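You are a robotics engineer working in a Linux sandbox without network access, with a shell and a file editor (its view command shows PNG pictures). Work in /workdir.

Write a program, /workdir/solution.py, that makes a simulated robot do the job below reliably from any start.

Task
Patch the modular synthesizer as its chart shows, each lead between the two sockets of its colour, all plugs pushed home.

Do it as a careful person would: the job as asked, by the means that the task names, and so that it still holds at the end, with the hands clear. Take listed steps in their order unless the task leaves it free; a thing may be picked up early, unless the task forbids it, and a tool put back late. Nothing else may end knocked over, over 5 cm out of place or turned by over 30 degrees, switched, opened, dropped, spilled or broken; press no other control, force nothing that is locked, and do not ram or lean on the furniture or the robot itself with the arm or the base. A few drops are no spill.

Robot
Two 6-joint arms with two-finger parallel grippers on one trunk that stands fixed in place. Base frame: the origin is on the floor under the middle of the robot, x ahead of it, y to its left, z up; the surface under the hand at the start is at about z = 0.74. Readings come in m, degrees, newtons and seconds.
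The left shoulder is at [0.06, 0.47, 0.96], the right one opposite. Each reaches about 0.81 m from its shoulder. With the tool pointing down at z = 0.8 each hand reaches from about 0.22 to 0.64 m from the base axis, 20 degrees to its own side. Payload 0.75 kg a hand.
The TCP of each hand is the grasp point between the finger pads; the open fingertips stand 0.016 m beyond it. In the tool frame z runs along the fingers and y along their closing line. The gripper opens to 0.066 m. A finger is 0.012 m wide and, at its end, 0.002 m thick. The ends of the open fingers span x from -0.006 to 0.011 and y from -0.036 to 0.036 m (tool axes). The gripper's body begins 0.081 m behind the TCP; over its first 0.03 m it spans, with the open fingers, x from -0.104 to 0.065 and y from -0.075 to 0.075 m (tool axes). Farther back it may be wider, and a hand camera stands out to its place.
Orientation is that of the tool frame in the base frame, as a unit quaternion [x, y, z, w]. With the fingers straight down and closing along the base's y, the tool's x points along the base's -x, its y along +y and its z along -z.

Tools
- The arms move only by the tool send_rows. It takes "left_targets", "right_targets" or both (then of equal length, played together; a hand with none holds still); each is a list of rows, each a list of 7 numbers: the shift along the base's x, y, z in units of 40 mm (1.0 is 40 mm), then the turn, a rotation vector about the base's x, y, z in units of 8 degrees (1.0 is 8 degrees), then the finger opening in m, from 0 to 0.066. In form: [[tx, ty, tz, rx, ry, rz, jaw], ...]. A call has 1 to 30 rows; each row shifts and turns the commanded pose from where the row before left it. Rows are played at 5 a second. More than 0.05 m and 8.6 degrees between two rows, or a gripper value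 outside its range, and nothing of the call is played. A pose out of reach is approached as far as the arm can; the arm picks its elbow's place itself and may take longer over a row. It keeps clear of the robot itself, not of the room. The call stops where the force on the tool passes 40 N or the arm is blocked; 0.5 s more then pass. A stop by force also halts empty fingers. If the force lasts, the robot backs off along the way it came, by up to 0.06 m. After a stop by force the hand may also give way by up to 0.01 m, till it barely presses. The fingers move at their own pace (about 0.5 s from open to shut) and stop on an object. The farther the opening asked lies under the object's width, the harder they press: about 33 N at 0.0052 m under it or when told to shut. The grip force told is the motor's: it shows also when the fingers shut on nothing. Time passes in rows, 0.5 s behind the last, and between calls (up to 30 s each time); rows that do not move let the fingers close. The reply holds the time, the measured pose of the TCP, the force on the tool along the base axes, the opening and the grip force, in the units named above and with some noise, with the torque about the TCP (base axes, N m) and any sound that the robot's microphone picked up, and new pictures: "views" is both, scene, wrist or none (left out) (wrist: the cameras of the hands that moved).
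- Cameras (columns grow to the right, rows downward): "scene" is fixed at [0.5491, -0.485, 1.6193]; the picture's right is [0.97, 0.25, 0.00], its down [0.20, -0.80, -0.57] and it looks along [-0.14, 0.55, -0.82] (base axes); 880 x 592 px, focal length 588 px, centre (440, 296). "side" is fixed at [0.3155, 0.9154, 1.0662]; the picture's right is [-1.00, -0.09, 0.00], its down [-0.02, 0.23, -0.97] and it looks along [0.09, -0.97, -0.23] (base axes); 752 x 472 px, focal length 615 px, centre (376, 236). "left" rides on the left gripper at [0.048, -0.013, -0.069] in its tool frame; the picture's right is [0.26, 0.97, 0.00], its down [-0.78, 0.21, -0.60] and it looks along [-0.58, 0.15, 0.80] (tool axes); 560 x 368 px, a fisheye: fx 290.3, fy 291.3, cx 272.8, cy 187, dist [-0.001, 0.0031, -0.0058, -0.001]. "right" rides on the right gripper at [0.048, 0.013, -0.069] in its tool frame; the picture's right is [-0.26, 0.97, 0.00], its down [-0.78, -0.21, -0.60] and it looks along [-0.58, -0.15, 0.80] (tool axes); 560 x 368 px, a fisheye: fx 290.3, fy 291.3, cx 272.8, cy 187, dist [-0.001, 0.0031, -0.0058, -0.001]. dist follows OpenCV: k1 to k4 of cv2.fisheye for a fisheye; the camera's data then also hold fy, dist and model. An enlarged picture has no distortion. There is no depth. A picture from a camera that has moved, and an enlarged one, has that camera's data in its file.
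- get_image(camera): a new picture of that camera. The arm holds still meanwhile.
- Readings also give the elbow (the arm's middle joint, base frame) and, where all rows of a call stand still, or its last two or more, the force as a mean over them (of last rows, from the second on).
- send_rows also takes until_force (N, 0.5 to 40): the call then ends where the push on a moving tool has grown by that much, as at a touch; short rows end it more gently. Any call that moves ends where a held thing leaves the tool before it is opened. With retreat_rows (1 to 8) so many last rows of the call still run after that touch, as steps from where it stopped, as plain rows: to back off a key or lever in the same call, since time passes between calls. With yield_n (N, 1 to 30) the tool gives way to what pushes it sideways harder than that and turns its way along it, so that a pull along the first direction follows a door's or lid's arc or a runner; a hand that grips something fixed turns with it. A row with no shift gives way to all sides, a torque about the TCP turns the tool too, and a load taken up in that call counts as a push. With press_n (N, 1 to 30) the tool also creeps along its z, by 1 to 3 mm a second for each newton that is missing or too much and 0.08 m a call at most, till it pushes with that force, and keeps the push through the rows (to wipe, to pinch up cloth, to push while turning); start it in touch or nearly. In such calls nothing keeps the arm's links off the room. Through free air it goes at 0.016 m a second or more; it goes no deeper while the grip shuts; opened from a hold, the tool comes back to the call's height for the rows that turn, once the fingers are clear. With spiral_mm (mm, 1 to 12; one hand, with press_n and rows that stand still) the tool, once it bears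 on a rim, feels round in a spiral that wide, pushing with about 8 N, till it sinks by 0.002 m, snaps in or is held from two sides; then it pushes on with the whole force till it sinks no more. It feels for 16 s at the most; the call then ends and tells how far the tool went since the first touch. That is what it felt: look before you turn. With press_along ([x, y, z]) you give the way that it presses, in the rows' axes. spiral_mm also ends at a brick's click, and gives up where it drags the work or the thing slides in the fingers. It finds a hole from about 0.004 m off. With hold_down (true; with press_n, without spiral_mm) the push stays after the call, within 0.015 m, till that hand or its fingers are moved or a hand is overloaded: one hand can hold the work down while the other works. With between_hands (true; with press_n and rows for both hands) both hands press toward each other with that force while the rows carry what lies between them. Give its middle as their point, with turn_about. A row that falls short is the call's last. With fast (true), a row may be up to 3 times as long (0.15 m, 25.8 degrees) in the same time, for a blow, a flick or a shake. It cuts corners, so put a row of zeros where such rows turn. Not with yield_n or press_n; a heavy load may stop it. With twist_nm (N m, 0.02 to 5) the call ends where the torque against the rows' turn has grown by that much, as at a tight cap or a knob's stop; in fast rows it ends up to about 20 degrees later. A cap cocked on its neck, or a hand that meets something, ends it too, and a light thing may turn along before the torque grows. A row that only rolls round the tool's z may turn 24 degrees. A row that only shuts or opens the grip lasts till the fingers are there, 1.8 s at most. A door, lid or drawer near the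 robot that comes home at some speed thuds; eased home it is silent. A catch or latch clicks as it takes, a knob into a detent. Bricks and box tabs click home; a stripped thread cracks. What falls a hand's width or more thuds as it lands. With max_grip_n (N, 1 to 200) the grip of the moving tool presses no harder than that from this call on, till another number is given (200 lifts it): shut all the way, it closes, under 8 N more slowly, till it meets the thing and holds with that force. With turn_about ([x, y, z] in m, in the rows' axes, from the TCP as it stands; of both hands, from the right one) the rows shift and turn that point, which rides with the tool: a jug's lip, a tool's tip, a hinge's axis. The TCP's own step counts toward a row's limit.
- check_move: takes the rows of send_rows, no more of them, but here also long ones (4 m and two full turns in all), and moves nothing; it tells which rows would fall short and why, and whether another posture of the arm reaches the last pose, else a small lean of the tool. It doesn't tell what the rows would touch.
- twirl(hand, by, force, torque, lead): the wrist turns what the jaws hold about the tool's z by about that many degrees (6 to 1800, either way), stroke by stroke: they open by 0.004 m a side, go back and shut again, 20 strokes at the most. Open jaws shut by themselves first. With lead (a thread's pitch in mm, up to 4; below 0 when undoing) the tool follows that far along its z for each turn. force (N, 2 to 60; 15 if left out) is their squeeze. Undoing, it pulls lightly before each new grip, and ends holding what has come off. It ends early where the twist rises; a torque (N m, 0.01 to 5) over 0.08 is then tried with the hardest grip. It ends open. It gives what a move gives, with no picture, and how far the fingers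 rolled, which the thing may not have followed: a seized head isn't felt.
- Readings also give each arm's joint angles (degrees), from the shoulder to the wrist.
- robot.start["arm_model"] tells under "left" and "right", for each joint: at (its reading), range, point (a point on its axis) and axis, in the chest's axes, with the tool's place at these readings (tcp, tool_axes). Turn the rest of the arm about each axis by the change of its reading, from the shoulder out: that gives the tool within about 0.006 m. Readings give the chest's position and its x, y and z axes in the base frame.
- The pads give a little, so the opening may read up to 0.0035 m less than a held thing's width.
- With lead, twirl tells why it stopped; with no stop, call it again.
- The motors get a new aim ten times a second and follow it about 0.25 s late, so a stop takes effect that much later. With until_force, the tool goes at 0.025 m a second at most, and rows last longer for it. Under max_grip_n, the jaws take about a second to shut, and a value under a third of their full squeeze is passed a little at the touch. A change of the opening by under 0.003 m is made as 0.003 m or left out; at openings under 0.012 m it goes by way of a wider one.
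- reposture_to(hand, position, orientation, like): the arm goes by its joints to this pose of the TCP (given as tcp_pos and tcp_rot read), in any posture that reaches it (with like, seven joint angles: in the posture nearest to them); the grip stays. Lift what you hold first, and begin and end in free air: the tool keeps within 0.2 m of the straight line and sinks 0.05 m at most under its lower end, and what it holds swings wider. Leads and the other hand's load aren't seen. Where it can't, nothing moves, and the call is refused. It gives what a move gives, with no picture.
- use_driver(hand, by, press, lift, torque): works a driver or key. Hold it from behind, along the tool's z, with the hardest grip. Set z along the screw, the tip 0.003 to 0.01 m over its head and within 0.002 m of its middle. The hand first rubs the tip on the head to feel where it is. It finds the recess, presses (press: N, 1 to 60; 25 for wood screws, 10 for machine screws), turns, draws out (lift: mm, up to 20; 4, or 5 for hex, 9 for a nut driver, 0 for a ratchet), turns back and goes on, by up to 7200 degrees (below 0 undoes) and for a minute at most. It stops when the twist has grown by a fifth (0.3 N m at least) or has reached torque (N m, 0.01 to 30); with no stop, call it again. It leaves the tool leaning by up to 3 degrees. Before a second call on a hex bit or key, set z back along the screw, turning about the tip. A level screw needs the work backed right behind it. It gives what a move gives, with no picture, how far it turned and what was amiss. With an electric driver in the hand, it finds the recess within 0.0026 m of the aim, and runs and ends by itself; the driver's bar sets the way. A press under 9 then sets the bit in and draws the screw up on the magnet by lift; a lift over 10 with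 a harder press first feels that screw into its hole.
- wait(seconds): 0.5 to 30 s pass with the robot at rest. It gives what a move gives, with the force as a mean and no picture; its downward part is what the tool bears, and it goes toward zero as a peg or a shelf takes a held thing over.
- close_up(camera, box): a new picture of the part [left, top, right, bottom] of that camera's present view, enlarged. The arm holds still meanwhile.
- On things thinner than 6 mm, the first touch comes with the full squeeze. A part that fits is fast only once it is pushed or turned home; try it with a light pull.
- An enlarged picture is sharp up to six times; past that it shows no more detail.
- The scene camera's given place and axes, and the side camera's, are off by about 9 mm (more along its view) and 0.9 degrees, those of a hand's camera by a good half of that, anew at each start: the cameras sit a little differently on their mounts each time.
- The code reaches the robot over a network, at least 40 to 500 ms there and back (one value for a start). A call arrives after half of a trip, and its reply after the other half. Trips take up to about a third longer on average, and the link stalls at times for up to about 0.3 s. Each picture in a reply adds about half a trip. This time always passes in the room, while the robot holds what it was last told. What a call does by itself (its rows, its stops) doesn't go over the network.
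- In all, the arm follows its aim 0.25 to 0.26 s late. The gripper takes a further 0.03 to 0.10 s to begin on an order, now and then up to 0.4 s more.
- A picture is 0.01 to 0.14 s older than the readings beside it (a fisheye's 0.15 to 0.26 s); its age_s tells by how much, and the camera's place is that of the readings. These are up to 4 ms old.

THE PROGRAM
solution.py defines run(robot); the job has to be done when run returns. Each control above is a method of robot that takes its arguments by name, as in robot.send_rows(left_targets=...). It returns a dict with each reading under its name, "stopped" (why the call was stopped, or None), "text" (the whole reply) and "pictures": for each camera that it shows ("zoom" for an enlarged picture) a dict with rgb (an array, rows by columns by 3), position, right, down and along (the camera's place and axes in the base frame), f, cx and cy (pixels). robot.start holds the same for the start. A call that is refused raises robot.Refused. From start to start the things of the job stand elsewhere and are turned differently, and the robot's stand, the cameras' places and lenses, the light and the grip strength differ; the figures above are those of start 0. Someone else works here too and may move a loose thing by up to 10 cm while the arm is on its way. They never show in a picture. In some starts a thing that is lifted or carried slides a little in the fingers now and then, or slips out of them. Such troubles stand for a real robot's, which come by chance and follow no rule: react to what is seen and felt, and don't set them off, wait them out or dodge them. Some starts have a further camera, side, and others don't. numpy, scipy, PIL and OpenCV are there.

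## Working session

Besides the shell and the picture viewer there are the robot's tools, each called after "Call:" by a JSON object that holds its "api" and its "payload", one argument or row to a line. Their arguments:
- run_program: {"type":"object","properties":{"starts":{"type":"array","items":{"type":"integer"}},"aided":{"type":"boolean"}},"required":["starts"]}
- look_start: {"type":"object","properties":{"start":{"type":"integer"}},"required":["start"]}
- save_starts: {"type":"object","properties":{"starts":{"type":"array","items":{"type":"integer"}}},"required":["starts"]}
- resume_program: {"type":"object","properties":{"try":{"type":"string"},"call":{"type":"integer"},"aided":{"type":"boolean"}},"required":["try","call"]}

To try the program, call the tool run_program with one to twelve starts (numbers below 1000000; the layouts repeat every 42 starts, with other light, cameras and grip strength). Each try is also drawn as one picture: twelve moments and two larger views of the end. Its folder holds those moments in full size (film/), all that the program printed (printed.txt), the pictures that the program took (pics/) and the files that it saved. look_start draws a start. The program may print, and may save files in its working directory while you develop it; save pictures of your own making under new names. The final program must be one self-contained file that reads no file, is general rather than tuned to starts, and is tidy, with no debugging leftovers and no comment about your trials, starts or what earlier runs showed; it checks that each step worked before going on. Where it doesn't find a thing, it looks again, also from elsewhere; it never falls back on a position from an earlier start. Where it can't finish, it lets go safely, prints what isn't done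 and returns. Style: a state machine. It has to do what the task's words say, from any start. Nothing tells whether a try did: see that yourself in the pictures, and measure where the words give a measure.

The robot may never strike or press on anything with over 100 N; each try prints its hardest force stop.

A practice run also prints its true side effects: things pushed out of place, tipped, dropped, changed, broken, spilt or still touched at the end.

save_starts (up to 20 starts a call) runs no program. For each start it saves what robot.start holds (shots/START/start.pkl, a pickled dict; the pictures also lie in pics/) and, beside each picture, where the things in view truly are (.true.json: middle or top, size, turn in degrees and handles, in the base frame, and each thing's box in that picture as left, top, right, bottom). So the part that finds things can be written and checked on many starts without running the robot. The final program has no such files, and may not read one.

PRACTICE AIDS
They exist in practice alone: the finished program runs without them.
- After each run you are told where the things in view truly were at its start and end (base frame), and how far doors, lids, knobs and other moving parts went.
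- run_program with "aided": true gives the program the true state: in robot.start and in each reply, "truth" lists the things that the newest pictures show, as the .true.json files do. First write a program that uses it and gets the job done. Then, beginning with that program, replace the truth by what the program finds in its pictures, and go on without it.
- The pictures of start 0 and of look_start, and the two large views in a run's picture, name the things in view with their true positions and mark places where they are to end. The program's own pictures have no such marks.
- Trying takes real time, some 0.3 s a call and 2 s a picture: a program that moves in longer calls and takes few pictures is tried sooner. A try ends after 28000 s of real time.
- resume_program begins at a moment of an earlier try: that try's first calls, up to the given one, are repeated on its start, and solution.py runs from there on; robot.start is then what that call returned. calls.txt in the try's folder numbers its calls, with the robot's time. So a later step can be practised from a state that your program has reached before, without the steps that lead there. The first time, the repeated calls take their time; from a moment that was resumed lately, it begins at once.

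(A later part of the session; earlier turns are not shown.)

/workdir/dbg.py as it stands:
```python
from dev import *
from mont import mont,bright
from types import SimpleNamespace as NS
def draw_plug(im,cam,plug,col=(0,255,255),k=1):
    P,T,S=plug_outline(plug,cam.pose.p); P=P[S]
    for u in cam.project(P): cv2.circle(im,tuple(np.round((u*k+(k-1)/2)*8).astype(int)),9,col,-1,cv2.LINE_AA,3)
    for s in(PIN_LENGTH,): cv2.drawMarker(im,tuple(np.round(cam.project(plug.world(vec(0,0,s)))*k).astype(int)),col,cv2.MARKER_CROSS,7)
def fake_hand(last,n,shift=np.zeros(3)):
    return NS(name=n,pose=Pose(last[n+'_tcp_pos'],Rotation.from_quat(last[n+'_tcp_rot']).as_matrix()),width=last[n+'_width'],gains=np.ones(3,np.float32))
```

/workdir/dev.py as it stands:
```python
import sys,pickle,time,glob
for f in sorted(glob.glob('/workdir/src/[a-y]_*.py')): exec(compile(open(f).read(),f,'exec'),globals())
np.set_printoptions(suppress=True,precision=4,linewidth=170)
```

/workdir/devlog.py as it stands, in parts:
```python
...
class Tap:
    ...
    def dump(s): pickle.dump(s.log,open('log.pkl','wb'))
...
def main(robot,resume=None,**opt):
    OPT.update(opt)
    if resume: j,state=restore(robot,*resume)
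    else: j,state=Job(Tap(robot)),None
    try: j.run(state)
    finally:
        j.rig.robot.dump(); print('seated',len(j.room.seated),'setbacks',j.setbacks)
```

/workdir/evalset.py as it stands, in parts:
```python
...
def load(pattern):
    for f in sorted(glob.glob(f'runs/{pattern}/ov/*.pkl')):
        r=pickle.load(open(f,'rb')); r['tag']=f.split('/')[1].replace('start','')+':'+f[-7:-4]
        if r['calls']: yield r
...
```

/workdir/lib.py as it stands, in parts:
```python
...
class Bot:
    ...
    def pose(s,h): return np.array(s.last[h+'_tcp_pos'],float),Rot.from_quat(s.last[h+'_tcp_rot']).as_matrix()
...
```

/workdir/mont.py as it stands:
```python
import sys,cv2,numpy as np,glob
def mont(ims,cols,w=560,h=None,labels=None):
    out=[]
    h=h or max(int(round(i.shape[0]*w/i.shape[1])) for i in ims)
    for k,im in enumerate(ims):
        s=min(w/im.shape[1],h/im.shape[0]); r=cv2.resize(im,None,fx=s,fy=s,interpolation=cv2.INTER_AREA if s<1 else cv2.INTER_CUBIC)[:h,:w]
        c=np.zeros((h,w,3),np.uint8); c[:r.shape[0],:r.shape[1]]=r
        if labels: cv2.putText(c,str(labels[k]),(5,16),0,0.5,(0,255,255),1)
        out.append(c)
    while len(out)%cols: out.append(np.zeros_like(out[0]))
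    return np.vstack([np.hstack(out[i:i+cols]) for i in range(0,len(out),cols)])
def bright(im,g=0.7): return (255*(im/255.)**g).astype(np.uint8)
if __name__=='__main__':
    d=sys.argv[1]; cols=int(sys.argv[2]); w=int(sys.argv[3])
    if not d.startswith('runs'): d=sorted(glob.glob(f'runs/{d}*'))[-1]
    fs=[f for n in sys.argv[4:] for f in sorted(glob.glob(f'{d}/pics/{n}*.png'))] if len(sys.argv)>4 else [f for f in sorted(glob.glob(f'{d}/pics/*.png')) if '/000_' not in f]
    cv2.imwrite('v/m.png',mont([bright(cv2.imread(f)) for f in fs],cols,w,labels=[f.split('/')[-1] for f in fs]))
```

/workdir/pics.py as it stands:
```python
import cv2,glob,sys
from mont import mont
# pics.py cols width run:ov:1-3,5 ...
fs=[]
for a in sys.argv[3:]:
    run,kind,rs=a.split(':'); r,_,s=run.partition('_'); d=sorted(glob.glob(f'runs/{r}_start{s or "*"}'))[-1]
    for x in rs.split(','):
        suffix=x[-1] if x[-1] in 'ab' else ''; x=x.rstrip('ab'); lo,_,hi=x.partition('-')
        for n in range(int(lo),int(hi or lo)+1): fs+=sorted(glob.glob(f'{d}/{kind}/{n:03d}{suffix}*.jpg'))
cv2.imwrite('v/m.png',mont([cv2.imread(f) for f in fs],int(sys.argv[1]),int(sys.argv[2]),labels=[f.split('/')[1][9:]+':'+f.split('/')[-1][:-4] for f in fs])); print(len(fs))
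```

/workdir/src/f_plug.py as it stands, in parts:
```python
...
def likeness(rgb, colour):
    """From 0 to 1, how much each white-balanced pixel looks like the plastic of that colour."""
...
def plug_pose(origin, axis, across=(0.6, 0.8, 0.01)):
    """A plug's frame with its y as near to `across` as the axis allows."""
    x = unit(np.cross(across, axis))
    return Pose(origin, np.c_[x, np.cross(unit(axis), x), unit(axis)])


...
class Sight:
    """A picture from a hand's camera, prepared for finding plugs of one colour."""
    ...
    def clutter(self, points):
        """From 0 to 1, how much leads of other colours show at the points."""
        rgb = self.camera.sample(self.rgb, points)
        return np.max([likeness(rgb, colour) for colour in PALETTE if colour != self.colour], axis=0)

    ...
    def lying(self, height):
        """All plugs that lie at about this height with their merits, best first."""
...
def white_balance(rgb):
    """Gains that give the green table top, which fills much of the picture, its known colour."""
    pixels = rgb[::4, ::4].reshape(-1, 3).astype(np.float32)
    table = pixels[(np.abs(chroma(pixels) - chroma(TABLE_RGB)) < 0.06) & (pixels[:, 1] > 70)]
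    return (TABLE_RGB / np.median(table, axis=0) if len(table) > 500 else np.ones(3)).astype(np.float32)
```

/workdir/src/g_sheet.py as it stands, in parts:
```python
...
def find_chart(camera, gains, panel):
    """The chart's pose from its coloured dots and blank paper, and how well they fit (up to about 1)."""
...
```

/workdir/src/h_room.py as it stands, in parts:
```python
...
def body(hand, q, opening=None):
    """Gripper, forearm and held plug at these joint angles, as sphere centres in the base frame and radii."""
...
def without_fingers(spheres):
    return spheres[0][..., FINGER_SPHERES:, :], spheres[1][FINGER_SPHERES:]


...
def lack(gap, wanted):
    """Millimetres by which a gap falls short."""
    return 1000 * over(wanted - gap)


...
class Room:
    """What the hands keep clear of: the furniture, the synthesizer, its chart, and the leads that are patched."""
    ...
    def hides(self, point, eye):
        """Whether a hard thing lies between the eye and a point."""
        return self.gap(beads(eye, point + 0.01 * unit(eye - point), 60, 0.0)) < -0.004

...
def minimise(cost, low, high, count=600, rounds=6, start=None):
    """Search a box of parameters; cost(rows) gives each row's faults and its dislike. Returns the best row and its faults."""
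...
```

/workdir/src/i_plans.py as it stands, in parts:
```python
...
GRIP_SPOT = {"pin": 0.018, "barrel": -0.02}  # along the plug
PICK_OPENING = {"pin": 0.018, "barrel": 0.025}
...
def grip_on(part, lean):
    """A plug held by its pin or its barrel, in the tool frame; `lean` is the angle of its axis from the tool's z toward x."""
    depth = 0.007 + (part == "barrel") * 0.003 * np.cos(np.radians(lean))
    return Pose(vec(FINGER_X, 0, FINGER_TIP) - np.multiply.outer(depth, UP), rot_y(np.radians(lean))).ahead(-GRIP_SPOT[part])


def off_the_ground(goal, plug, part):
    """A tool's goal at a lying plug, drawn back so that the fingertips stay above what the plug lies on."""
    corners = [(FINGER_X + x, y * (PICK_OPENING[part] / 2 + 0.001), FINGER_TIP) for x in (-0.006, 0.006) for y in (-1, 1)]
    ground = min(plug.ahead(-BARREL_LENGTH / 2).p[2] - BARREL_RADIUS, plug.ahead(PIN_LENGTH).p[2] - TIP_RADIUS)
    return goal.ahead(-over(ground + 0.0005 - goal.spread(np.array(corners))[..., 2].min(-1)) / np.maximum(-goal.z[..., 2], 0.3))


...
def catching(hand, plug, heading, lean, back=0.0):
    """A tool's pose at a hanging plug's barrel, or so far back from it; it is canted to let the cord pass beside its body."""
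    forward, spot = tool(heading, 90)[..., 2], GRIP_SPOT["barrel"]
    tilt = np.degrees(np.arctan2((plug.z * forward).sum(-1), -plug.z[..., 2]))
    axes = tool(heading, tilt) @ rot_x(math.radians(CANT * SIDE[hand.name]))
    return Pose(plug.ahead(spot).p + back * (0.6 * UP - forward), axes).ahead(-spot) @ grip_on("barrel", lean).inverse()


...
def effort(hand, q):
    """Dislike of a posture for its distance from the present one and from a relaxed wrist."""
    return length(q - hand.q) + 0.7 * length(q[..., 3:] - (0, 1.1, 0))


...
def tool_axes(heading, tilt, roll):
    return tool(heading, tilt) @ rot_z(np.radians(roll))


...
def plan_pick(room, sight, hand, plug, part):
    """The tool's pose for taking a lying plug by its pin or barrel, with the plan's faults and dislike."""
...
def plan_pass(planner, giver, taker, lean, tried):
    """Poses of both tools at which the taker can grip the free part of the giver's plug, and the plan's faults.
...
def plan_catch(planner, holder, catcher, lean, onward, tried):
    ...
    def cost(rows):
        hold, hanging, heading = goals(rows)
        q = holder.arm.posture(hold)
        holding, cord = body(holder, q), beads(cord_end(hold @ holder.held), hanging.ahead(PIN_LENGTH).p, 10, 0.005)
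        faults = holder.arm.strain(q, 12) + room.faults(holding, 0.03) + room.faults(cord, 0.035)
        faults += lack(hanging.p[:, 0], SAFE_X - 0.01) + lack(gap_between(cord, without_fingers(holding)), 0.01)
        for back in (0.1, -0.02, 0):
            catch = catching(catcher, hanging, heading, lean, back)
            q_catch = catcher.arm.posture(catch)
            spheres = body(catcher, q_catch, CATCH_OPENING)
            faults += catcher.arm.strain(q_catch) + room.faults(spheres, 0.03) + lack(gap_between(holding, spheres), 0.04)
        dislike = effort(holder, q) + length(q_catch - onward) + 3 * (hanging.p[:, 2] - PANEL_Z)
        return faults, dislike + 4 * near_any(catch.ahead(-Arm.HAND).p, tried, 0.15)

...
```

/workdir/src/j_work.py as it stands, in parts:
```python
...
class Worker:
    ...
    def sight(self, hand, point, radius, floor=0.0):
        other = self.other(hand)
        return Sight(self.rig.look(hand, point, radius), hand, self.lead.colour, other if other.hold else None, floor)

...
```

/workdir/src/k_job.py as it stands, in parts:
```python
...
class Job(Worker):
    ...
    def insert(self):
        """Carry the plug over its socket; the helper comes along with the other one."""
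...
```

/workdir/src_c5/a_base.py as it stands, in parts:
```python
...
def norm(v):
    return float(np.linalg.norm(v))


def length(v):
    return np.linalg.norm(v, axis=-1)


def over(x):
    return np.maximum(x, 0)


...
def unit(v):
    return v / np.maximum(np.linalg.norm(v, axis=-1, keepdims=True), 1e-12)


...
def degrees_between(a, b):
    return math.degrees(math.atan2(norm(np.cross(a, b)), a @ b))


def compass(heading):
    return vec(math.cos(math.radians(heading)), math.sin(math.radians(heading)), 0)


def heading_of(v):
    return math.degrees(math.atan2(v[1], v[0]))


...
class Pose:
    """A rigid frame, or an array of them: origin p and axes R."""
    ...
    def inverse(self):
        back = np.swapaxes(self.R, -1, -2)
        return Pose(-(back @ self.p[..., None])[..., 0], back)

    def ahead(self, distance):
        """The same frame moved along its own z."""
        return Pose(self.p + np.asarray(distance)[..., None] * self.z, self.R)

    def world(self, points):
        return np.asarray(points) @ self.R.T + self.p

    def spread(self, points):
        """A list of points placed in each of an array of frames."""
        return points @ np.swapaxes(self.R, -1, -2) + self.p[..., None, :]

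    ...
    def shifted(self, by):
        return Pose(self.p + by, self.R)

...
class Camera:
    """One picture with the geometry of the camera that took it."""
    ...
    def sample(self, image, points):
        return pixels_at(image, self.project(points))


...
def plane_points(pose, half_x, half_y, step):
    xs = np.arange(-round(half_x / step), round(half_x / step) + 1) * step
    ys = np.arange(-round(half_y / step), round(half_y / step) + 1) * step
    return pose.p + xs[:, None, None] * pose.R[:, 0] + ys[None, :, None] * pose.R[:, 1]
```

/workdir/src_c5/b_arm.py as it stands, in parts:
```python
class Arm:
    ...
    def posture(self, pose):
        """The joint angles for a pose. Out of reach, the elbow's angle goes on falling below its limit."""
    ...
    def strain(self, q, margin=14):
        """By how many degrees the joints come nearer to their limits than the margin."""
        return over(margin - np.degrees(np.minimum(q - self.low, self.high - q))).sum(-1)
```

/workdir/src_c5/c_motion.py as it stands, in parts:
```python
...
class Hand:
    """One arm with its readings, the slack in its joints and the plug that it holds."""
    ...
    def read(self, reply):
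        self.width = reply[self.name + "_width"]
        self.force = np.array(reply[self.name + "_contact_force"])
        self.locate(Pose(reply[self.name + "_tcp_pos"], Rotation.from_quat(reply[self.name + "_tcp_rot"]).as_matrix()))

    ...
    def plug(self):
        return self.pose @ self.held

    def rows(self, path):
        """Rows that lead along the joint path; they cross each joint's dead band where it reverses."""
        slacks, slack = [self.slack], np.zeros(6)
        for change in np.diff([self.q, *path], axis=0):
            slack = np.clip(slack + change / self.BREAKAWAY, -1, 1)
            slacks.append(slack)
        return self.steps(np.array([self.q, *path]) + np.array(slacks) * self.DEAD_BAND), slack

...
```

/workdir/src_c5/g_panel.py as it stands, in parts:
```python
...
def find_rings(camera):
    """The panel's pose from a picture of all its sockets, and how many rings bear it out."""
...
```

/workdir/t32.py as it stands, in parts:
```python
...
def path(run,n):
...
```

```bash
cd /workdir && cat > t42.py <<'EOF'
import dev,json
from dbg import *
dev.note=lambda *a:None
out={}
for n in range(30):
    st=pickle.load(open(f'shots/{n}/start.pkl','rb')); cam=Camera(st['pictures']['scene']); h=Hand(st,'left'); h.gains=white_balance(cam.rgb)
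    h.pose=Pose((0,0,5),np.eye(3))
    panel,c=find_rings(cam)
    if c<9: print(n,'no panel'); continue
    # correct the camera so that the panel is level at its known height
    eye=cam.pose.p; s=(PANEL_Z-eye[2])/(panel.p[2]-eye[2]); panel=Pose(eye+s*(panel.p-eye),rot_z(math.radians(heading_of(panel.R[:,0]))))
    chart,m=find_chart(cam,h.gains,panel); room=Room(); room.panel=panel; room.chart=chart if m>0.2 else None
    big=Camera(st['pictures']['scene']); big.rgb=cv2.resize(cam.rgb,None,fx=3,fy=3,interpolation=cv2.INTER_CUBIC); big.focal=cam.focal*3; big.centre=cam.centre*3+1
    res={}
    for col,side in(('pink',1),('orange',-1),('purple',1),('red',1),('yellow',-1)):
        S=Sight(big,h,col); P=big.pose; tgt=panel.world(vec(0.05,0.25*side,TABLE_Z-PANEL_Z))
        class Fk: 
            def __getattr__(s,k): return getattr(big,k)
        f=Fk(); f.pose=Pose(P.p,np.c_[P.R[:,0],P.R[:,1],unit(tgt-P.p)]); S.camera=f
        dev.SEEN=0.2; found=[(p,mm) for p,mm in S.lying(0.747) if not room.hides(p.p,eye)][:2]; res[col]=[p for p,_ in found]
    out[n]=(panel,room.chart,res)
    print(n,(panel.p[:2]*1e3).round(),'chart',(chart.p[:2]*1e3).round(),f'{m:.2f}',*[f"{c[:2]} "+' '.join(f'({p.p[0]*1e3:.0f},{p.p[1]*1e3:.0f},{heading_of(p.z):.0f})' for p in res[c]) for c in('pink','orange')],flush=True)
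pickle.dump(out,open('layouts.pkl','wb'))
EOF
timeout 570 python3 t42.py
```

```text
0 [382.   4.] chart [708. 117.] 0.59 pi  or 
1 [344. -86.] chart [609. -87.] 0.21 pi  or 
2 [459. -40.] chart [748. -20.] 0.63 pi  or 
3 [437.  -9.] chart [744.  41.] 0.62 pi  or 
4 [507.   4.] chart [819.  72.] 0.43 pi  or 
5 [522. -50.] chart [736.   1.] 0.62 pi  or 
6 [351. -43.] chart [705. 104.] 0.60 pi  or 
7 [514.  45.] chart [771.  72.] 0.67 pi  or 
8 [405. -52.] chart [713. -46.] 0.66 pi  or 
9 [378. -19.] chart [700.  87.] 0.49 pi  or 
10 [423. -31.] chart [732.  88.] 0.62 pi  or 
11 [367.  38.] chart [644. -30.] 0.40 pi  or 
12 [484.  46.] chart [747.  71.] 0.64 pi  or 
13 [423.  22.] chart [695.  -8.] 0.58 pi  or 
14 [471.  -1.] chart [760. 136.] 0.63 pi  or 
15 [491. -44.] chart [761.  37.] 0.63 pi  or 
16 [497.  -6.] chart [778.  24.] 0.61 pi  or 
17 [476.  15.] chart [754.  87.] 0.45 pi  or 
18 [ 430. -109.] chart [727.  54.] 0.52 pi  or 
19 [403.  14.] chart [714.  80.] 0.61 pi  or 
20 [379. -55.] chart [675. -85.] 0.64 pi  or 
21 [347.  11.] chart [637. -19.] 0.54 pi  or 
22 [454. -22.] chart [746. -17.] 0.65 pi  or 
23 [402. -26.] chart [731. -59.] 0.66 pi  or 
24 [457. -36.] chart [752. -52.] 0.19 pi  or 
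25 [394. -35.] chart [736. 100.] 0.63 pi  or 
26 [ 390. -105.] chart [682.   7.] 0.48 pi  or 
27 [369. -25.] chart [652.  81.] 0.57 pi  or 
28 [415. -20.] chart [716.  93.] 0.36 pi  or 
29 [443. -27.] chart [763. -11.] 0.50 pi  or 
```

```bash
cd /workdir && cat > t43.py <<'EOF'
import dev,json
from dbg import *
L=pickle.load(open('layouts.pkl','rb')); ims=[]
for n,(panel,chart,_) in L.items():
    st=pickle.load(open(f'shots/{n}/start.pkl','rb')); cam=Camera(st['pictures']['scene']); g=white_balance(cam.rgb)
    P=plane_points(Pose((0.5,0,0.747),np.eye(3)),0.32,0.5,0.002); rgb=cam.sample(cam.rgb.astype(np.float32)*g,P)
    room=Room(); room.panel=panel; room.chart=chart; row=[]
    for col in('pink','orange'):
        lk=cv2.GaussianBlur(likeness(rgb,col),(0,0),2.2); tops=np.argwhere((lk>0.55)&(lk==cv2.dilate(lk,np.ones((13,13)))))
        ps=[P[i,j] for i,j in tops if not room.hides(P[i,j],cam.pose.p) and abs(P[i,j][1]-panel.p[1])>0.14]
        sh=vec(0.06,0.47*(1 if col=='pink' else -1),0)
        row.append(col[:2]+' '+' '.join(f'({p[0]*1e3:.0f},{p[1]*1e3:.0f}|{norm((p-sh)[:2])*1e3:.0f})' for p in ps[:3]))
    print(n,(panel.p[:2]*1e3).round(),*row)
    ims.append(np.clip(rgb[::-1,::-1,::-1],0,255).astype(np.uint8))
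cv2.imwrite('v/m.png',mont(ims,5,380,labels=list(L)))
EOF
python3 t43.py
```

```text
0 [382.   4.] pi (548,218|549) (586,206|589) (622,340|577) or (512,-216|518) (550,-228|547)
1 [344. -86.] pi (494,156|536) (516,232|514) (530,142|573) or 
2 [459. -40.] pi (588,266|566) (602,310|565) (616,226|607) or (394,198|747) (414,198|756) (432,200|766)
3 [437.  -9.] pi (604,242|590) (614,304|578) (618,334|574) or (402,-250|407) (526,-242|519) (548,-240|539)
4 [507.   4.] pi (654,428|595) (654,450|594) (656,394|601) or (534,194|816) (570,190|834)
5 [522. -50.] pi (560,314|524) (570,284|543) (586,332|544) or (574,-322|535) (594,482|1092) (610,-304|575)
6 [351. -43.] pi (352,310|333) (366,274|363) (550,160|580) or (312,206|721) (382,202|745) (424,202|764)
7 [514.  45.] pi (634,308|596) (638,362|588) (676,310|636) or (500,276|866) (532,272|879) (546,-212|550)
8 [405. -52.] pi (542,338|500) (554,254|539) or (318,208|725) (366,214|749) (394,216|763)
9 [378. -19.] pi (524,200|537) (562,212|564) or (524,-404|469) (528,-266|511) (568,-268|547)
10 [423. -31.] pi (606,232|596) (616,298|582) (620,332|577) or (328,196|718) (366,194|731) (402,194|747)
11 [367.  38.] pi (598,264|576) (638,258|616) or (498,-212|508) (538,-212|543)
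12 [484.  46.] pi (614,346|568) (652,330|608) (688,468|628) or (460,308|875) (502,306|893) (534,-378|483)
13 [423.  22.] pi (492,416|435) (496,278|476) (536,286|510) or (340,264|786) (398,264|808) (424,262|818)
14 [471.  -1.] pi (602,290|571) (642,372|590) (644,284|613) or (396,-228|414) (418,-230|431) (472,-236|474)
15 [491. -44.] pi (576,190|587) (614,202|615) or (428,-298|406) (470,-296|445) (504,-296|477)
16 [497.  -6.] pi (674,260|649) (712,252|687) (720,386|665) or (582,-236|572) (620,-248|602)
17 [476.  15.] pi (574,260|555) or (540,-232|536) (580,-228|574) (582,-274|558)
18 [ 430. -109.] pi (564,138|604) (598,270|574) (604,140|636) or (556,-314|520) (592,-330|550)
19 [403.  14.] pi (546,246|535) (584,258|565) or (502,-212|512) (540,-226|538)
20 [379. -55.] pi (574,236|565) (596,148|625) (598,288|568) or (320,192|711) (366,192|729) (394,192|741)
21 [347.  11.] pi (636,200|636) (720,302|681) or (282,250|753) (322,250|766) (462,-204|482)
22 [454. -22.] pi (532,332|492) (542,310|508) (550,292|521) or (394,216|763) (432,216|780) (460,216|794)
23 [402. -26.] pi (538,288|511) (544,262|527) (564,302|531) or (352,196|727) (392,192|741) (422,192|755)
24 [457. -36.] pi (646,286|614) (646,318|605) (656,186|660) or (540,-242|531) (588,-238|577) (608,-236|596)
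25 [394. -35.] pi (580,190|591) (614,166|632) (642,304|605) or (338,206|731) (474,196|784) (502,194|798)
26 [ 390. -105.] pi (556,112|612) (596,110|646) or (280,110|620) (338,108|641) (374,106|656)
27 [369. -25.] pi (478,220|487) (516,232|514) or (434,-258|430) (474,-264|462)
28 [415. -20.] pi (576,220|573) (612,208|611) (636,338|591) or (512,-238|508) (538,500|1081) (548,-252|534)
29 [443. -27.] pi (560,338|517) (588,196|595) (626,210|623) or (318,206|724) (398,208|758) (446,210|782)
```

View /workdir/v/m.png

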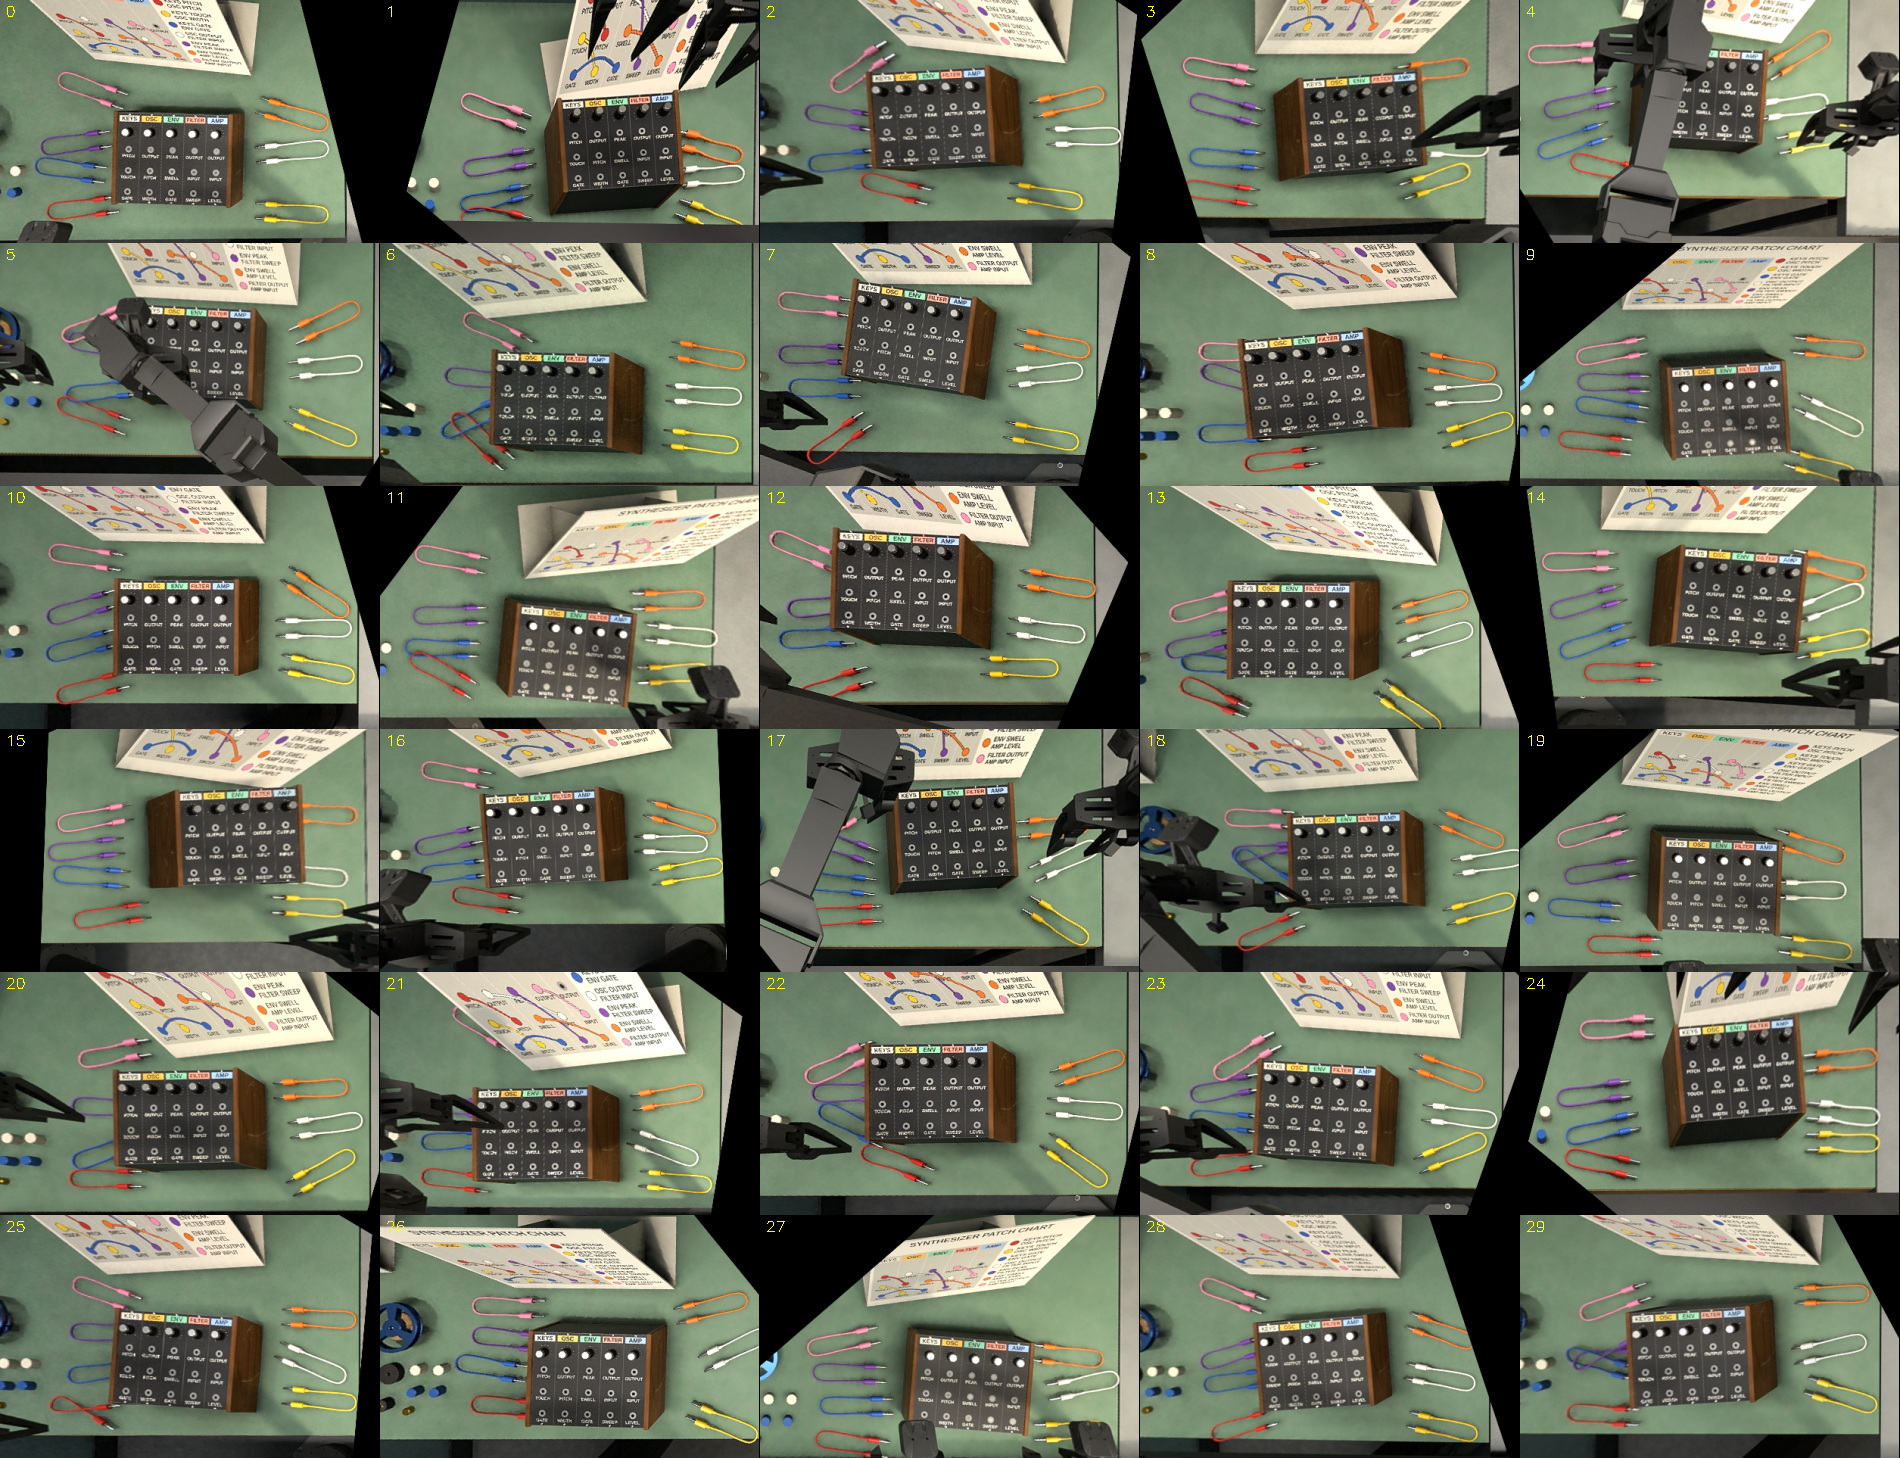

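```bash
cd /workdir && cat > ed.py <<'EOF'
def sub(f,a,b):
    s=open(f).read(); assert s.count(a)==1,(f,a,s.count(a)); open(f,'w').write(s.replace(a,b))
def between(f,a,b,new):
    s=open(f).read(); i=s.index(a); j=s.index(b,i) if b else len(s); open(f,'w').write(s[:i]+new+s[j:])
EOF
python3 - <<'EOF'
from ed import *
f='src/i_plans.py'
between(f,'def plan_pick(','def plan_pass(','''def plan_pick(room, sight, hand, plug, part):
    """The tool's pose for taking a lying plug by its pin or barrel, with the plan's faults and dislike."""
    heading, tilt, spot = heading_of(plug.z), degrees_between(-UP, plug.z), GRIP_SPOT[part]
    sweep = plane_points(Pose((FINGER_X, 0, FINGER_TIP - 0.004), np.eye(3)), 0.006, 0.016, 0.003).reshape(-1, 3)

    def goals(rows):
        way, lean, cant, skew = np.where(rows[..., 0] < 0, -1, 1), rows[..., 1], rows[..., 2], rows[..., 3]
        frame = Pose(plug.ahead(spot).p, tool_axes(heading + skew, tilt, cant + 90 * (1 + way))).ahead(-spot)
        return frame @ grip_on(part, way * (90 - lean)).inverse()

    def cost(rows):
        deep = goals(rows)
        goal, faults = off_the_ground(deep, plug, part), 0
        for back in (0.055, 0):
            q = hand.arm.posture(goal.ahead(-back))
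            spheres = body(hand, q, PICK_OPENING[part])
            faults = faults + 2 * hand.arm.strain(q, 12) + room.faults(without_fingers(spheres), 0.012)
        shallowness = 1000 * length(goal.p - deep.p)
        faults = faults + lack(room.gap(spheres), -0.003) + 4 * over(shallowness - 4)
        awkwardness = (((rows[:, 1:] - (5, 0, 0)) / (20, 15, 8)) ** 2).sum(1)
        return faults, 0.3 * effort(hand, q) + 0.5 * shallowness + awkwardness + 30 * sight.clutter(goal.spread(sweep)).mean(-1)

    best, faults, dislike = minimise(cost, (-1, -35, -35, -22), (1, 45, 35, 22), count=300)
    return goals(best), faults, dislike


''')
EOF
cat > t44.py <<'EOF'
import dev
from dbg import *
st=pickle.load(open('shots/0/start.pkl','rb')); h=Hand(st,'left'); room=Room(); S=NS(clutter=lambda p:0*p[...,0])
for px,py,x,y in((.49,-.01,.674,.26),(.49,-.01,.712,.25),(.39,-.1,.556,.112),(.39,-.1,.596,.11),(.45,-.08,.63,.15),(.47,0,.24,.2),(.47,0,.22,.25),(.47,0,.22,.12)):
  room.panel=Pose((px,py,PANEL_Z),np.eye(3)); out=[]
  for hd in(-130,-110,-90,-60):
    for part in('pin','barrel'):
        pl=plug_pose(vec(x,y,.747),compass(hd)).ahead(.015); g,f,d=plan_pick(room,S,h,pl,part); out.append(f'{part[0]}{f:.0f}/{d:.0f}')
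  print(x,y,f'{math.hypot(x-.06,y-.47):.2f}',*out)
EOF
python3 t44.py
```

```text
0.674 0.26 0.65 p1/5 b7/8 p2/6 b9/7 p6/8 b9/7 p3/10 b2/8
0.712 0.25 0.69 p12/10 b25/11 p16/9 b25/10 p24/10 b25/11 p19/13 b15/12
0.556 0.112 0.61 p0/4 b0/3 p0/4 b0/3 p0/4 b0/3 p0/3 b0/2
0.596 0.11 0.65 p1/8 b8/7 p8/7 b7/7 p9/7 b5/11 p1/7 b0/5
0.63 0.15 0.65 p2/6 b11/8 p7/8 b10/7 p12/8 b12/8 p3/9 b2/6
0.24 0.2 0.32 p0/3 b0/2 p0/3 b0/2 p0/2 b0/2 p0/1 b0/2
0.22 0.25 0.27 p0/5 b0/3 p0/4 b0/4 p0/3 b0/4 p0/2 b0/4
0.22 0.12 0.38 p0/4 b0/3 p0/4 b0/4 p0/3 b0/4 p0/2 b0/4
```

```bash
cd /workdir && python3 - <<'EOF'
from ed import *
f='src/i_plans.py'
sub(f,'''        for back in (0.1, -0.02, 0):
            catch = catching(catcher, hanging, heading, lean, back)
''','''        for back, beyond in ((0.1, 0), (0, 0.02), (0, 0)):
            catch = catching(catcher, hanging.shifted(beyond * unit(hanging.p - catcher.arm.shoulder)), heading, lean, back)
''')
EOF
cat > solution.py <<'EOF'
import sys; sys.path.insert(0,'/workdir')
from devlog import *
def run(robot): main(robot,peek=('catch','insert','push_home','hand_back'),stop=lambda j,n:len(j.room.seated)>=4 or j.setbacks>4)
EOF
```

```text
(no output)
```

Call:
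{"api": "run_program", "payload": {
  "starts": [2,5]
}}

```text
start 2: the program ran to its end; ended at 549 s after 287 calls; force stops 0; side effects: sy white b is still touched; sy white lead is still touched; picture: runs/027_start2/film.png
truly, at the start (base frame, m): red synthesizer lead middle [0.345, 0.183, 0.743]; red synthesizer plug middle [0.301, 0.091, 0.747], turned 21.0 degrees; red synthesizer plug middle [0.339, 0.081, 0.747], turned 138.0 degrees; yellow synthesizer lead middle [0.304, -0.289, 0.743]; yellow synthesizer plug middle [0.301, -0.187, 0.747], turned 116.0 degrees; yellow synthesizer plug middle [0.34, -0.194, 0.747], turned 46.0 degrees; blue synthesizer lead middle [0.406, 0.322, 0.743]; blue synthesizer plug middle [0.394, 0.221, 0.747], turned 40.0 degrees; blue synthesizer plug middle [0.434, 0.224, 0.747], turned 157.0 degrees; white synthesizer lead middle [0.469, -0.394, 0.743]; white synthesizer plug middle [0.447, -0.294, 0.747], turned 127.0 degrees; white synthesizer plug middle [0.487, -0.293, 0.747], turned 56.0 degrees; purple synthesizer lead middle [0.532, 0.326, 0.743]; purple synthesizer plug middle [0.495, 0.231, 0.747], turned 26.0 degrees; purple synthesizer plug middle [0.534, 0.224, 0.747], turned 143.0 degrees; orange synthesizer lead middle [0.569, -0.353, 0.743]
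truly, at the end (base frame, m): red synthesizer lead middle [0.345, 0.183, 0.743]; red synthesizer plug middle [0.301, 0.091, 0.747], turned 21.0 degrees; red synthesizer plug middle [0.339, 0.081, 0.747], turned 138.0 degrees; yellow synthesizer lead middle [0.304, -0.289, 0.743]; yellow synthesizer plug middle [0.301, -0.187, 0.747], turned 116.0 degrees; yellow synthesizer plug middle [0.34, -0.194, 0.747], turned 46.0 degrees; blue synthesizer lead middle [0.406, 0.322, 0.743]; blue synthesizer plug middle [0.394, 0.221, 0.747], turned 40.0 degrees; blue synthesizer plug middle [0.434, 0.224, 0.747], turned 157.0 degrees; white synthesizer lead middle [0.395, 0.088, 1.168]; white synthesizer plug middle [0.37, 0.092, 1.002], turned 80.0 degrees; white synthesizer plug middle [0.453, 0.088, 1.304], turned 93.0 degrees; purple synthesizer lead middle [0.459, -0.055, 0.905]; purple synthesizer plug middle [0.419, -0.1, 0.821], turned -86.0 degrees; purple synthesizer plug middle [0.521, -0.042, 0.821], turned 83.0 degrees; orange synthesizer lead middle [0.569, -0.353, 0.743]
catch: the right hand does not get at the barrel
catch: the right hand does not get at the barrel
catch: the right hand does not get at the barrel
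catch: the right hand does not get at the barrel
catch: the right hand does not get at the barrel
seated 2 setbacks 5

start 5: the program ran to its end; ended at 545 s after 301 calls; force stops 0; side effects: none; picture: runs/027_start5/film.png
truly, at the start (base frame, m): red synthesizer lead middle [0.361, 0.267, 0.745]; red synthesizer plug middle [0.308, 0.179, 0.747], turned 159.0 degrees; red synthesizer plug middle [0.346, 0.166, 0.747], turned 160.0 degrees; yellow synthesizer lead middle [0.308, -0.398, 0.743]; yellow synthesizer plug middle [0.325, -0.297, 0.747], turned 105.0 degrees; yellow synthesizer plug middle [0.362, -0.311, 0.747], turned 35.0 degrees; blue synthesizer lead middle [0.407, 0.244, 0.745]; blue synthesizer plug middle [0.399, 0.142, 0.747], turned 3.0 degrees; blue synthesizer plug middle [0.438, 0.147, 0.747], turned 7.0 degrees; white synthesizer lead middle [0.487, -0.409, 0.743]; white synthesizer plug middle [0.455, -0.312, 0.747], turned 133.0 degrees; white synthesizer plug middle [0.495, -0.307, 0.747], turned 62.0 degrees; purple synthesizer lead middle [0.535, 0.24, 0.745]; purple synthesizer plug middle [0.497, 0.145, 0.747], turned 169.0 degrees; purple synthesizer plug middle [0.534, 0.139, 0.747], turned 171.0 degrees; orange synthesizer lead middle [0.618, -0.405, 0.743]
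truly, at the end (base frame, m): red synthesizer lead middle [0.361, 0.267, 0.745]; red synthesizer plug middle [0.308, 0.179, 0.747], turned 159.0 degrees; red synthesizer plug middle [0.346, 0.166, 0.747], turned 160.0 degrees; yellow synthesizer lead middle [0.308, -0.398, 0.743]; yellow synthesizer plug middle [0.325, -0.297, 0.747], turned 105.0 degrees; yellow synthesizer plug middle [0.362, -0.311, 0.747], turned 35.0 degrees; blue synthesizer lead middle [0.407, 0.244, 0.745]; blue synthesizer plug middle [0.399, 0.142, 0.747], turned 3.0 degrees; blue synthesizer plug middle [0.438, 0.147, 0.747], turned 7.0 degrees; white synthesizer lead middle [0.494, -0.075, 0.857]; white synthesizer plug middle [0.452, -0.12, 0.821], turned 142.0 degrees; white synthesizer plug middle [0.508, -0.014, 0.821], turned 105.0 degrees; purple synthesizer lead middle [0.43, -0.069, 0.867]; purple synthesizer plug middle [0.4, -0.119, 0.821], turned -62.0 degrees; purple synthesizer plug middle [0.506, -0.068, 0.821], turned 142.0 degrees; orange synthesizer lead middle [0.618, -0.405, 0.743]
seated 4 setbacks 0
```

```bash
cd /workdir && sed -n '/read_chart/,$p' runs/027_start2/notes.txt | grep -v climb | cut -c1-150 | head -130; grep -A22 "catch" runs/027_start5/notes.txt | grep -E "catch|watch|take|held|hanging|width" | head -50
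```

```text
36 read_chart  t=72 real=96
     0 chart 0.49 [753 -38.1 837] {'red': [(0, 0), (1, 1)], 'yellow': [(0, 1), (1, 2)], 'blue': [(0, 2), (2, 2)], 'white': [(1, 0), (3, 1)], 'purple':
39 pick purple t=80 real=104
     7 lying
    11 lying
    12 lying [525 223 746 -99.1 56.4] [485 229 745 -98.7 52.2]
    12 pick left pin 0.0 inserter right ((2, 0), (3, 2))
    13 take 55.0 [2.4 0.4 -48.4] 0.88
    14 take 20.0 [-1.9 -0.2 -23.5] 0.92
    15 take 0.0 [2.1 -1.5 -0.1] 0.81
    16 take 0.0 [0.55 -1.02 0.06] 0.87
    16 width 4.8
    17 held left [20.6 0.0 9.7] -91.1 0.85 4.8
60 catch purple t=134 real=183
    17 catch 0.0 [392 7.5 1263] [400 59.4 925] [44.0] 24.0
    18 hanging off by [19.9 -11.9 -17.5] [0.07 -0.11 -0.99] 1.02
    19 watch [0.00 0.00 0.00] 1.15
    20 watch [3.3 -0.8 -0.4] 1.19
    21 watch [2.5 -0.0 -0.6] 1.19
    22 watch [0.49 0.70 -0.55] 1.19
    23 take 0.0 [9.8 -3.1 0.1] 1.06
    24 take 0.0 [7.6 0.7 -1.6] 1.01
    25 take 0.0 [6.3 1.0 -0.9] 1.02
!! 78 catch: the right hand does not get at the barrel
80 recover purple t=175 real=267
82 catch purple t=178 real=272
    26 catch 0.0 [367 99.2 1158] [310 132 829] [43.9] 24.0
    27 hanging off by [1.5 11.2 -6.8] [0.09 0.00 -1.00] 0.93
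    28 watch [0.00 0.00 0.00] 0.95
    29 watch [0.07 0.15 0.07] 0.93
    30 watch [1.01 -0.07 0.10] 0.93
    31 take 0.0 [11.8 -3.3 -3.5] 0.83
    32 take 0.0 [11.5 0.1 -1.9] 0.71
    33 take 0.0 [12.8 6.3 -0.3] 0.73
!! 99 catch: the right hand does not get at the barrel
101 recover purple t=217 real=352
106 catch purple t=224 real=370
    34 catch 0.0 [358 38.5 1368] [304 20.0 1033] [39.3] 24.0
    35 hanging off by [6.5 -12.1 -12.3] [0.07 -0.03 -1.00] 1.15
    36 watch [0.00 0.00 0.00] 1.10
    37 watch [0.70 -0.41 -0.35] 1.11
    38 watch [1.30 -1.21 -0.40] 1.16
    39 take 0.0 [10.1 1.6 -6.6] 1.03
    40 take 0.0 [7.9 6.6 -3.9] 0.97
    41 take 0.0 [7.7 2.6 -4.9] 1.05
!! 123 catch: the right hand does not get at the barrel
125 recover purple t=262 real=450
127 catch purple t=266 real=457
    42 catch 0.0 [386 -30.7 1147] [316 -17.8 822] [44.7] 24.0
    43 hanging off by [-18.2 1.3 -7.4] [0.04 -0.01 -1.00] 1.10
    44 watch [0.00 0.00 0.00] 0.97
    45 watch [-0.2 1.8 3.8] 0.94
    46 watch [4.9 2.8 9.4] 0.83
    47 watch [2.5 0.8 3.6] 0.88
    48 watch [0.02 -0.06 0.08] 0.86
    49 take 0.0 [3.6 -0.8 -0.0] 0.85
    50 take 0.0 [1.9 0.1 -1.5] 0.90
    50 width 12.4
    51 held right [9.9 -0.1 28.4] 23.5 0.42 12.4
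149 insert purple t=311 real=556
    52 insert (2, 0) 0.0 heading 16.5 [146 99.3 240]
    53 held right [10.1 -0.0 28.1] 24.9 0.29 12.4
153 find_hole purple t=320 real=577
    55 held right [10.1 0.0 27.8] 24.5 0.36 12.4
    55 tip [-0.6 -0.3 11.6] rings 2.0 panel [-0.3 -0.2 3.5]
    56 held right [10.3 0.1 27.3] 24.5 0.40 12.4
    56 tip [-0.0 -1.5 10.6] rings 1.9 panel [-0.4 -0.1 3.6]
    57 held right [10.5 -0.0 27.1] 25.2 0.31 12.4
    57 tip [0.5 0.3 1.5] rings 1.7 panel [0.0 0.1 3.8]
    58 held right [10.6 -0.1 27.0] 25.4 0.35 12.4
    58 tip [0.4 0.2 1.6] rings 1.7 panel [-0.0 0.0 3.8]
    59 held right [10.7 -0.0 26.9] 25.9 0.37 12.4
    59 tip [-3.5 -1.3 3.2] rings 1.7 panel [-0.1 -0.3 3.8]
    60 held right [10.8 -0.0 27.0] 26.3 0.22 12.4
    60 tip [-2.3 -0.3 -8.2] rings 1.6 panel [-0.1 -0.2 3.8]
    61 held right [10.9 -0.0 27.1] 26.9 0.21 12.4
    61 tip [-2.7 -0.4 -14.5] rings 1.7 panel [0.1 0.0 3.9]
167 push_home purple t=333 real=615
    61 push 16 [-2.2 -0.3 8.5] 0
    61 push 21 [-2.3 -0.6 1.7] 1
    62 after [-1.4 -0.4 0.7] 0.76
178 hand_over purple t=346 real=646
    64 held left [20.6 -0.0 10.4] -91.2 0.89 4.8
    64 pass 0.0 [591 -55.0 1054] [0.62 0.18 0.76]
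    65 seen off by [1.3 -1.0 -0.3] 0.3
    66 take 20.0 [-0.9 2.6 -18.2] 0.89
    67 take 0.0 [-0.2 -2.1 -0.6] 0.94
    67 width 12.6
    68 held right [11.2 0.0 25.4] 23.6 0.56 12.6
191 insert purple t=372 real=721
    68 insert (3, 2) 0.0 heading 46.9 [106 -179 145]
    69 held right [10.7 -0.2 26.6] 24.0 0.26 12.6
197 find_hole purple t=390 real=765
    71 held right [11.0 -0.3 26.3] 25.1 0.34 12.6
    71 tip [-1.2 -2.2 16.6] rings 5.8 panel [0.5 1.2 2.0]
    72 held right [10.8 -0.2 26.2] 24.3 0.42 12.6
    72 tip [-0.8 0.1 9.7] rings 5.3 panel [0.5 1.4 2.1]
    73 held right [11.0 -0.2 26.2] 25.9 0.25 12.6
    73 tip [-1.6 -1.0 -3.9] rings 4.3 panel [0.4 1.1 2.7]
    74 held right [10.9 -0.2 26.3] 25.3 0.26 12.6
    74 tip [-0.9 -0.6 -11.8] rings 3.9 panel [0.5 1.5 2.8]
205 push_home purple t=398 real=787
    74 push 16 [-0.8 -0.8 12.7] 0
    74 push 21 [-0.7 -0.7 11.4] 0
    74 push 24 [-1.0 -0.5 4.4] 0
    74 push 27 [-0.73 -0.33 -0.62] 1
    75 after [-0.75 -0.74 0.53] 0.57
218 pick white t=413 real=819
    77 lying [486 -286 745 90.0 64.1] [444 -286 745 92.1 59.9]
    77 pick right barrel 0.0 inserter right ((1, 0), (3, 1))
    78 take 55.0 [-0.8 -0.7 -50.3] 0.88
    79 take 20.0 [0.1 -0.8 -19.3] 0.96
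    80 take 0.0 [-0.05 0.71 -0.33] 0.59
    80 width 12.5
    81 held right [-16.9 0.0 10.1] -89.6 0.34 12.4
231 hand_back white t=438 real=863
    82 held right [-16.9 0.1 9.9] -89.7 0.34 12.4
    82 pass 0.0 [355 -21.2 1265] [0.39 0.51 0.76]
    83 seen off by [-2.1 4.7 1.7] 1.6
    84 take 20.0 [3.1 2.2 -19.3] 0.51
    85 take 0.0 [1.3 0.7 -0.1] 0.45
    85 width 4.8
    86 held left [20.4 0.0 9.7] -94.8 0.63 4.8
246 catch white t=466 real=941
    87 catch 0.0 [406 132 1200] [339 144 874] [38.8] 34.0
    88 hanging off by [-13.2 24.0 -14.4] [-0.04 0.10 -0.99] 0.66
    89 watch [0.00 0.00 0.00] 0.68
    90 watch [0.13 0.27 -0.55] 0.71
    91 watch [0.36 0.55 -0.60] 0.69
    92 take 0.0 [18.3 -2.4 -6.4] 0.55
74 catch white t=169 real=251
    21 catch 0.0 [338 125 1194] [403 63.2 907] [49.6] 24.0
    22 hanging off by [34.4 8.3 -14.0] [0.09 0.07 -0.99] 0.61
    23 watch [0.00 0.00 0.00] 0.67
    24 watch [0.33 0.32 -0.30] 0.73
    25 watch [0.65 0.51 -0.28] 0.68
    26 take 0.0 [4.5 -1.5 2.3] 0.65
    27 take 0.0 [3.2 0.9 -1.6] 0.55
    28 take 0.0 [1.23 0.82 0.10] 0.72
    28 width 12.5
    29 held right [12.2 0.1 25.6] 25.5 0.29 12.5
    31 held right [12.0 0.0 26.0] 24.6 0.21 12.5
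    33 held right [12.0 -0.0 25.9] 23.9 0.28 12.5
    34 held right [12.1 0.0 25.7] 24.1 0.27 12.5
    35 held right [12.0 -0.1 25.2] 24.6 0.18 12.5
    36 held right [12.1 -0.2 25.1] 25.1 0.16 12.5
    37 held right [12.3 -0.1 24.8] 25.9 0.16 12.5
211 catch purple t=379 real=739
    76 catch 0.0 [386 10.3 1230] [345 41.5 892] [96.1] 27.0
    77 hanging off by [11.3 2.4 -13.6] [0.12 -0.00 -0.99] 1.11
    78 watch [0.00 0.00 0.00] 1.12
    79 watch [3.4 -1.0 0.9] 1.19
    80 watch [2.1 -0.7 -0.2] 1.16
    81 watch [0.44 0.66 -0.64] 1.15
    82 take 0.0 [2.2 1.6 1.9] 1.04
    83 take 0.0 [3.2 2.8 0.3] 1.02
    84 take 0.0 [3.9 4.4 0.6] 0.98
    84 width 12.5
    85 held right [9.3 0.1 27.5] 25.9 0.51 12.5
    87 held right [9.2 0.0 28.5] 26.8 0.53 12.5
    89 held right [9.3 0.0 28.6] 26.8 0.46 12.5
    90 held right [9.2 -0.0 28.6] 26.8 0.59 12.5
    91 held right [9.1 -0.0 28.7] 26.5 0.51 12.5
    92 held right [9.3 0.1 28.8] 27.3 0.48 12.5
```

```bash
cd /workdir && ls runs/027_start2/pk | tr '\n' ' '; python3 pics.py 4 450 027_2:ov:18,22,23,25,30,31,33,41,48,50,91,93
```

```text
026a.jpg 026b.jpg 034a.jpg 034b.jpg 042a.jpg 042b.jpg 052a.jpg 052b.jpg 054a.jpg 054b.jpg 063a.jpg 063b.jpg 070a.jpg 070b.jpg 076a.jpg 076b.jpg 087a.jpg 087b.jpg 095a.jpg 095b.jpg 103a.jpg 103b.jpg 12
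```

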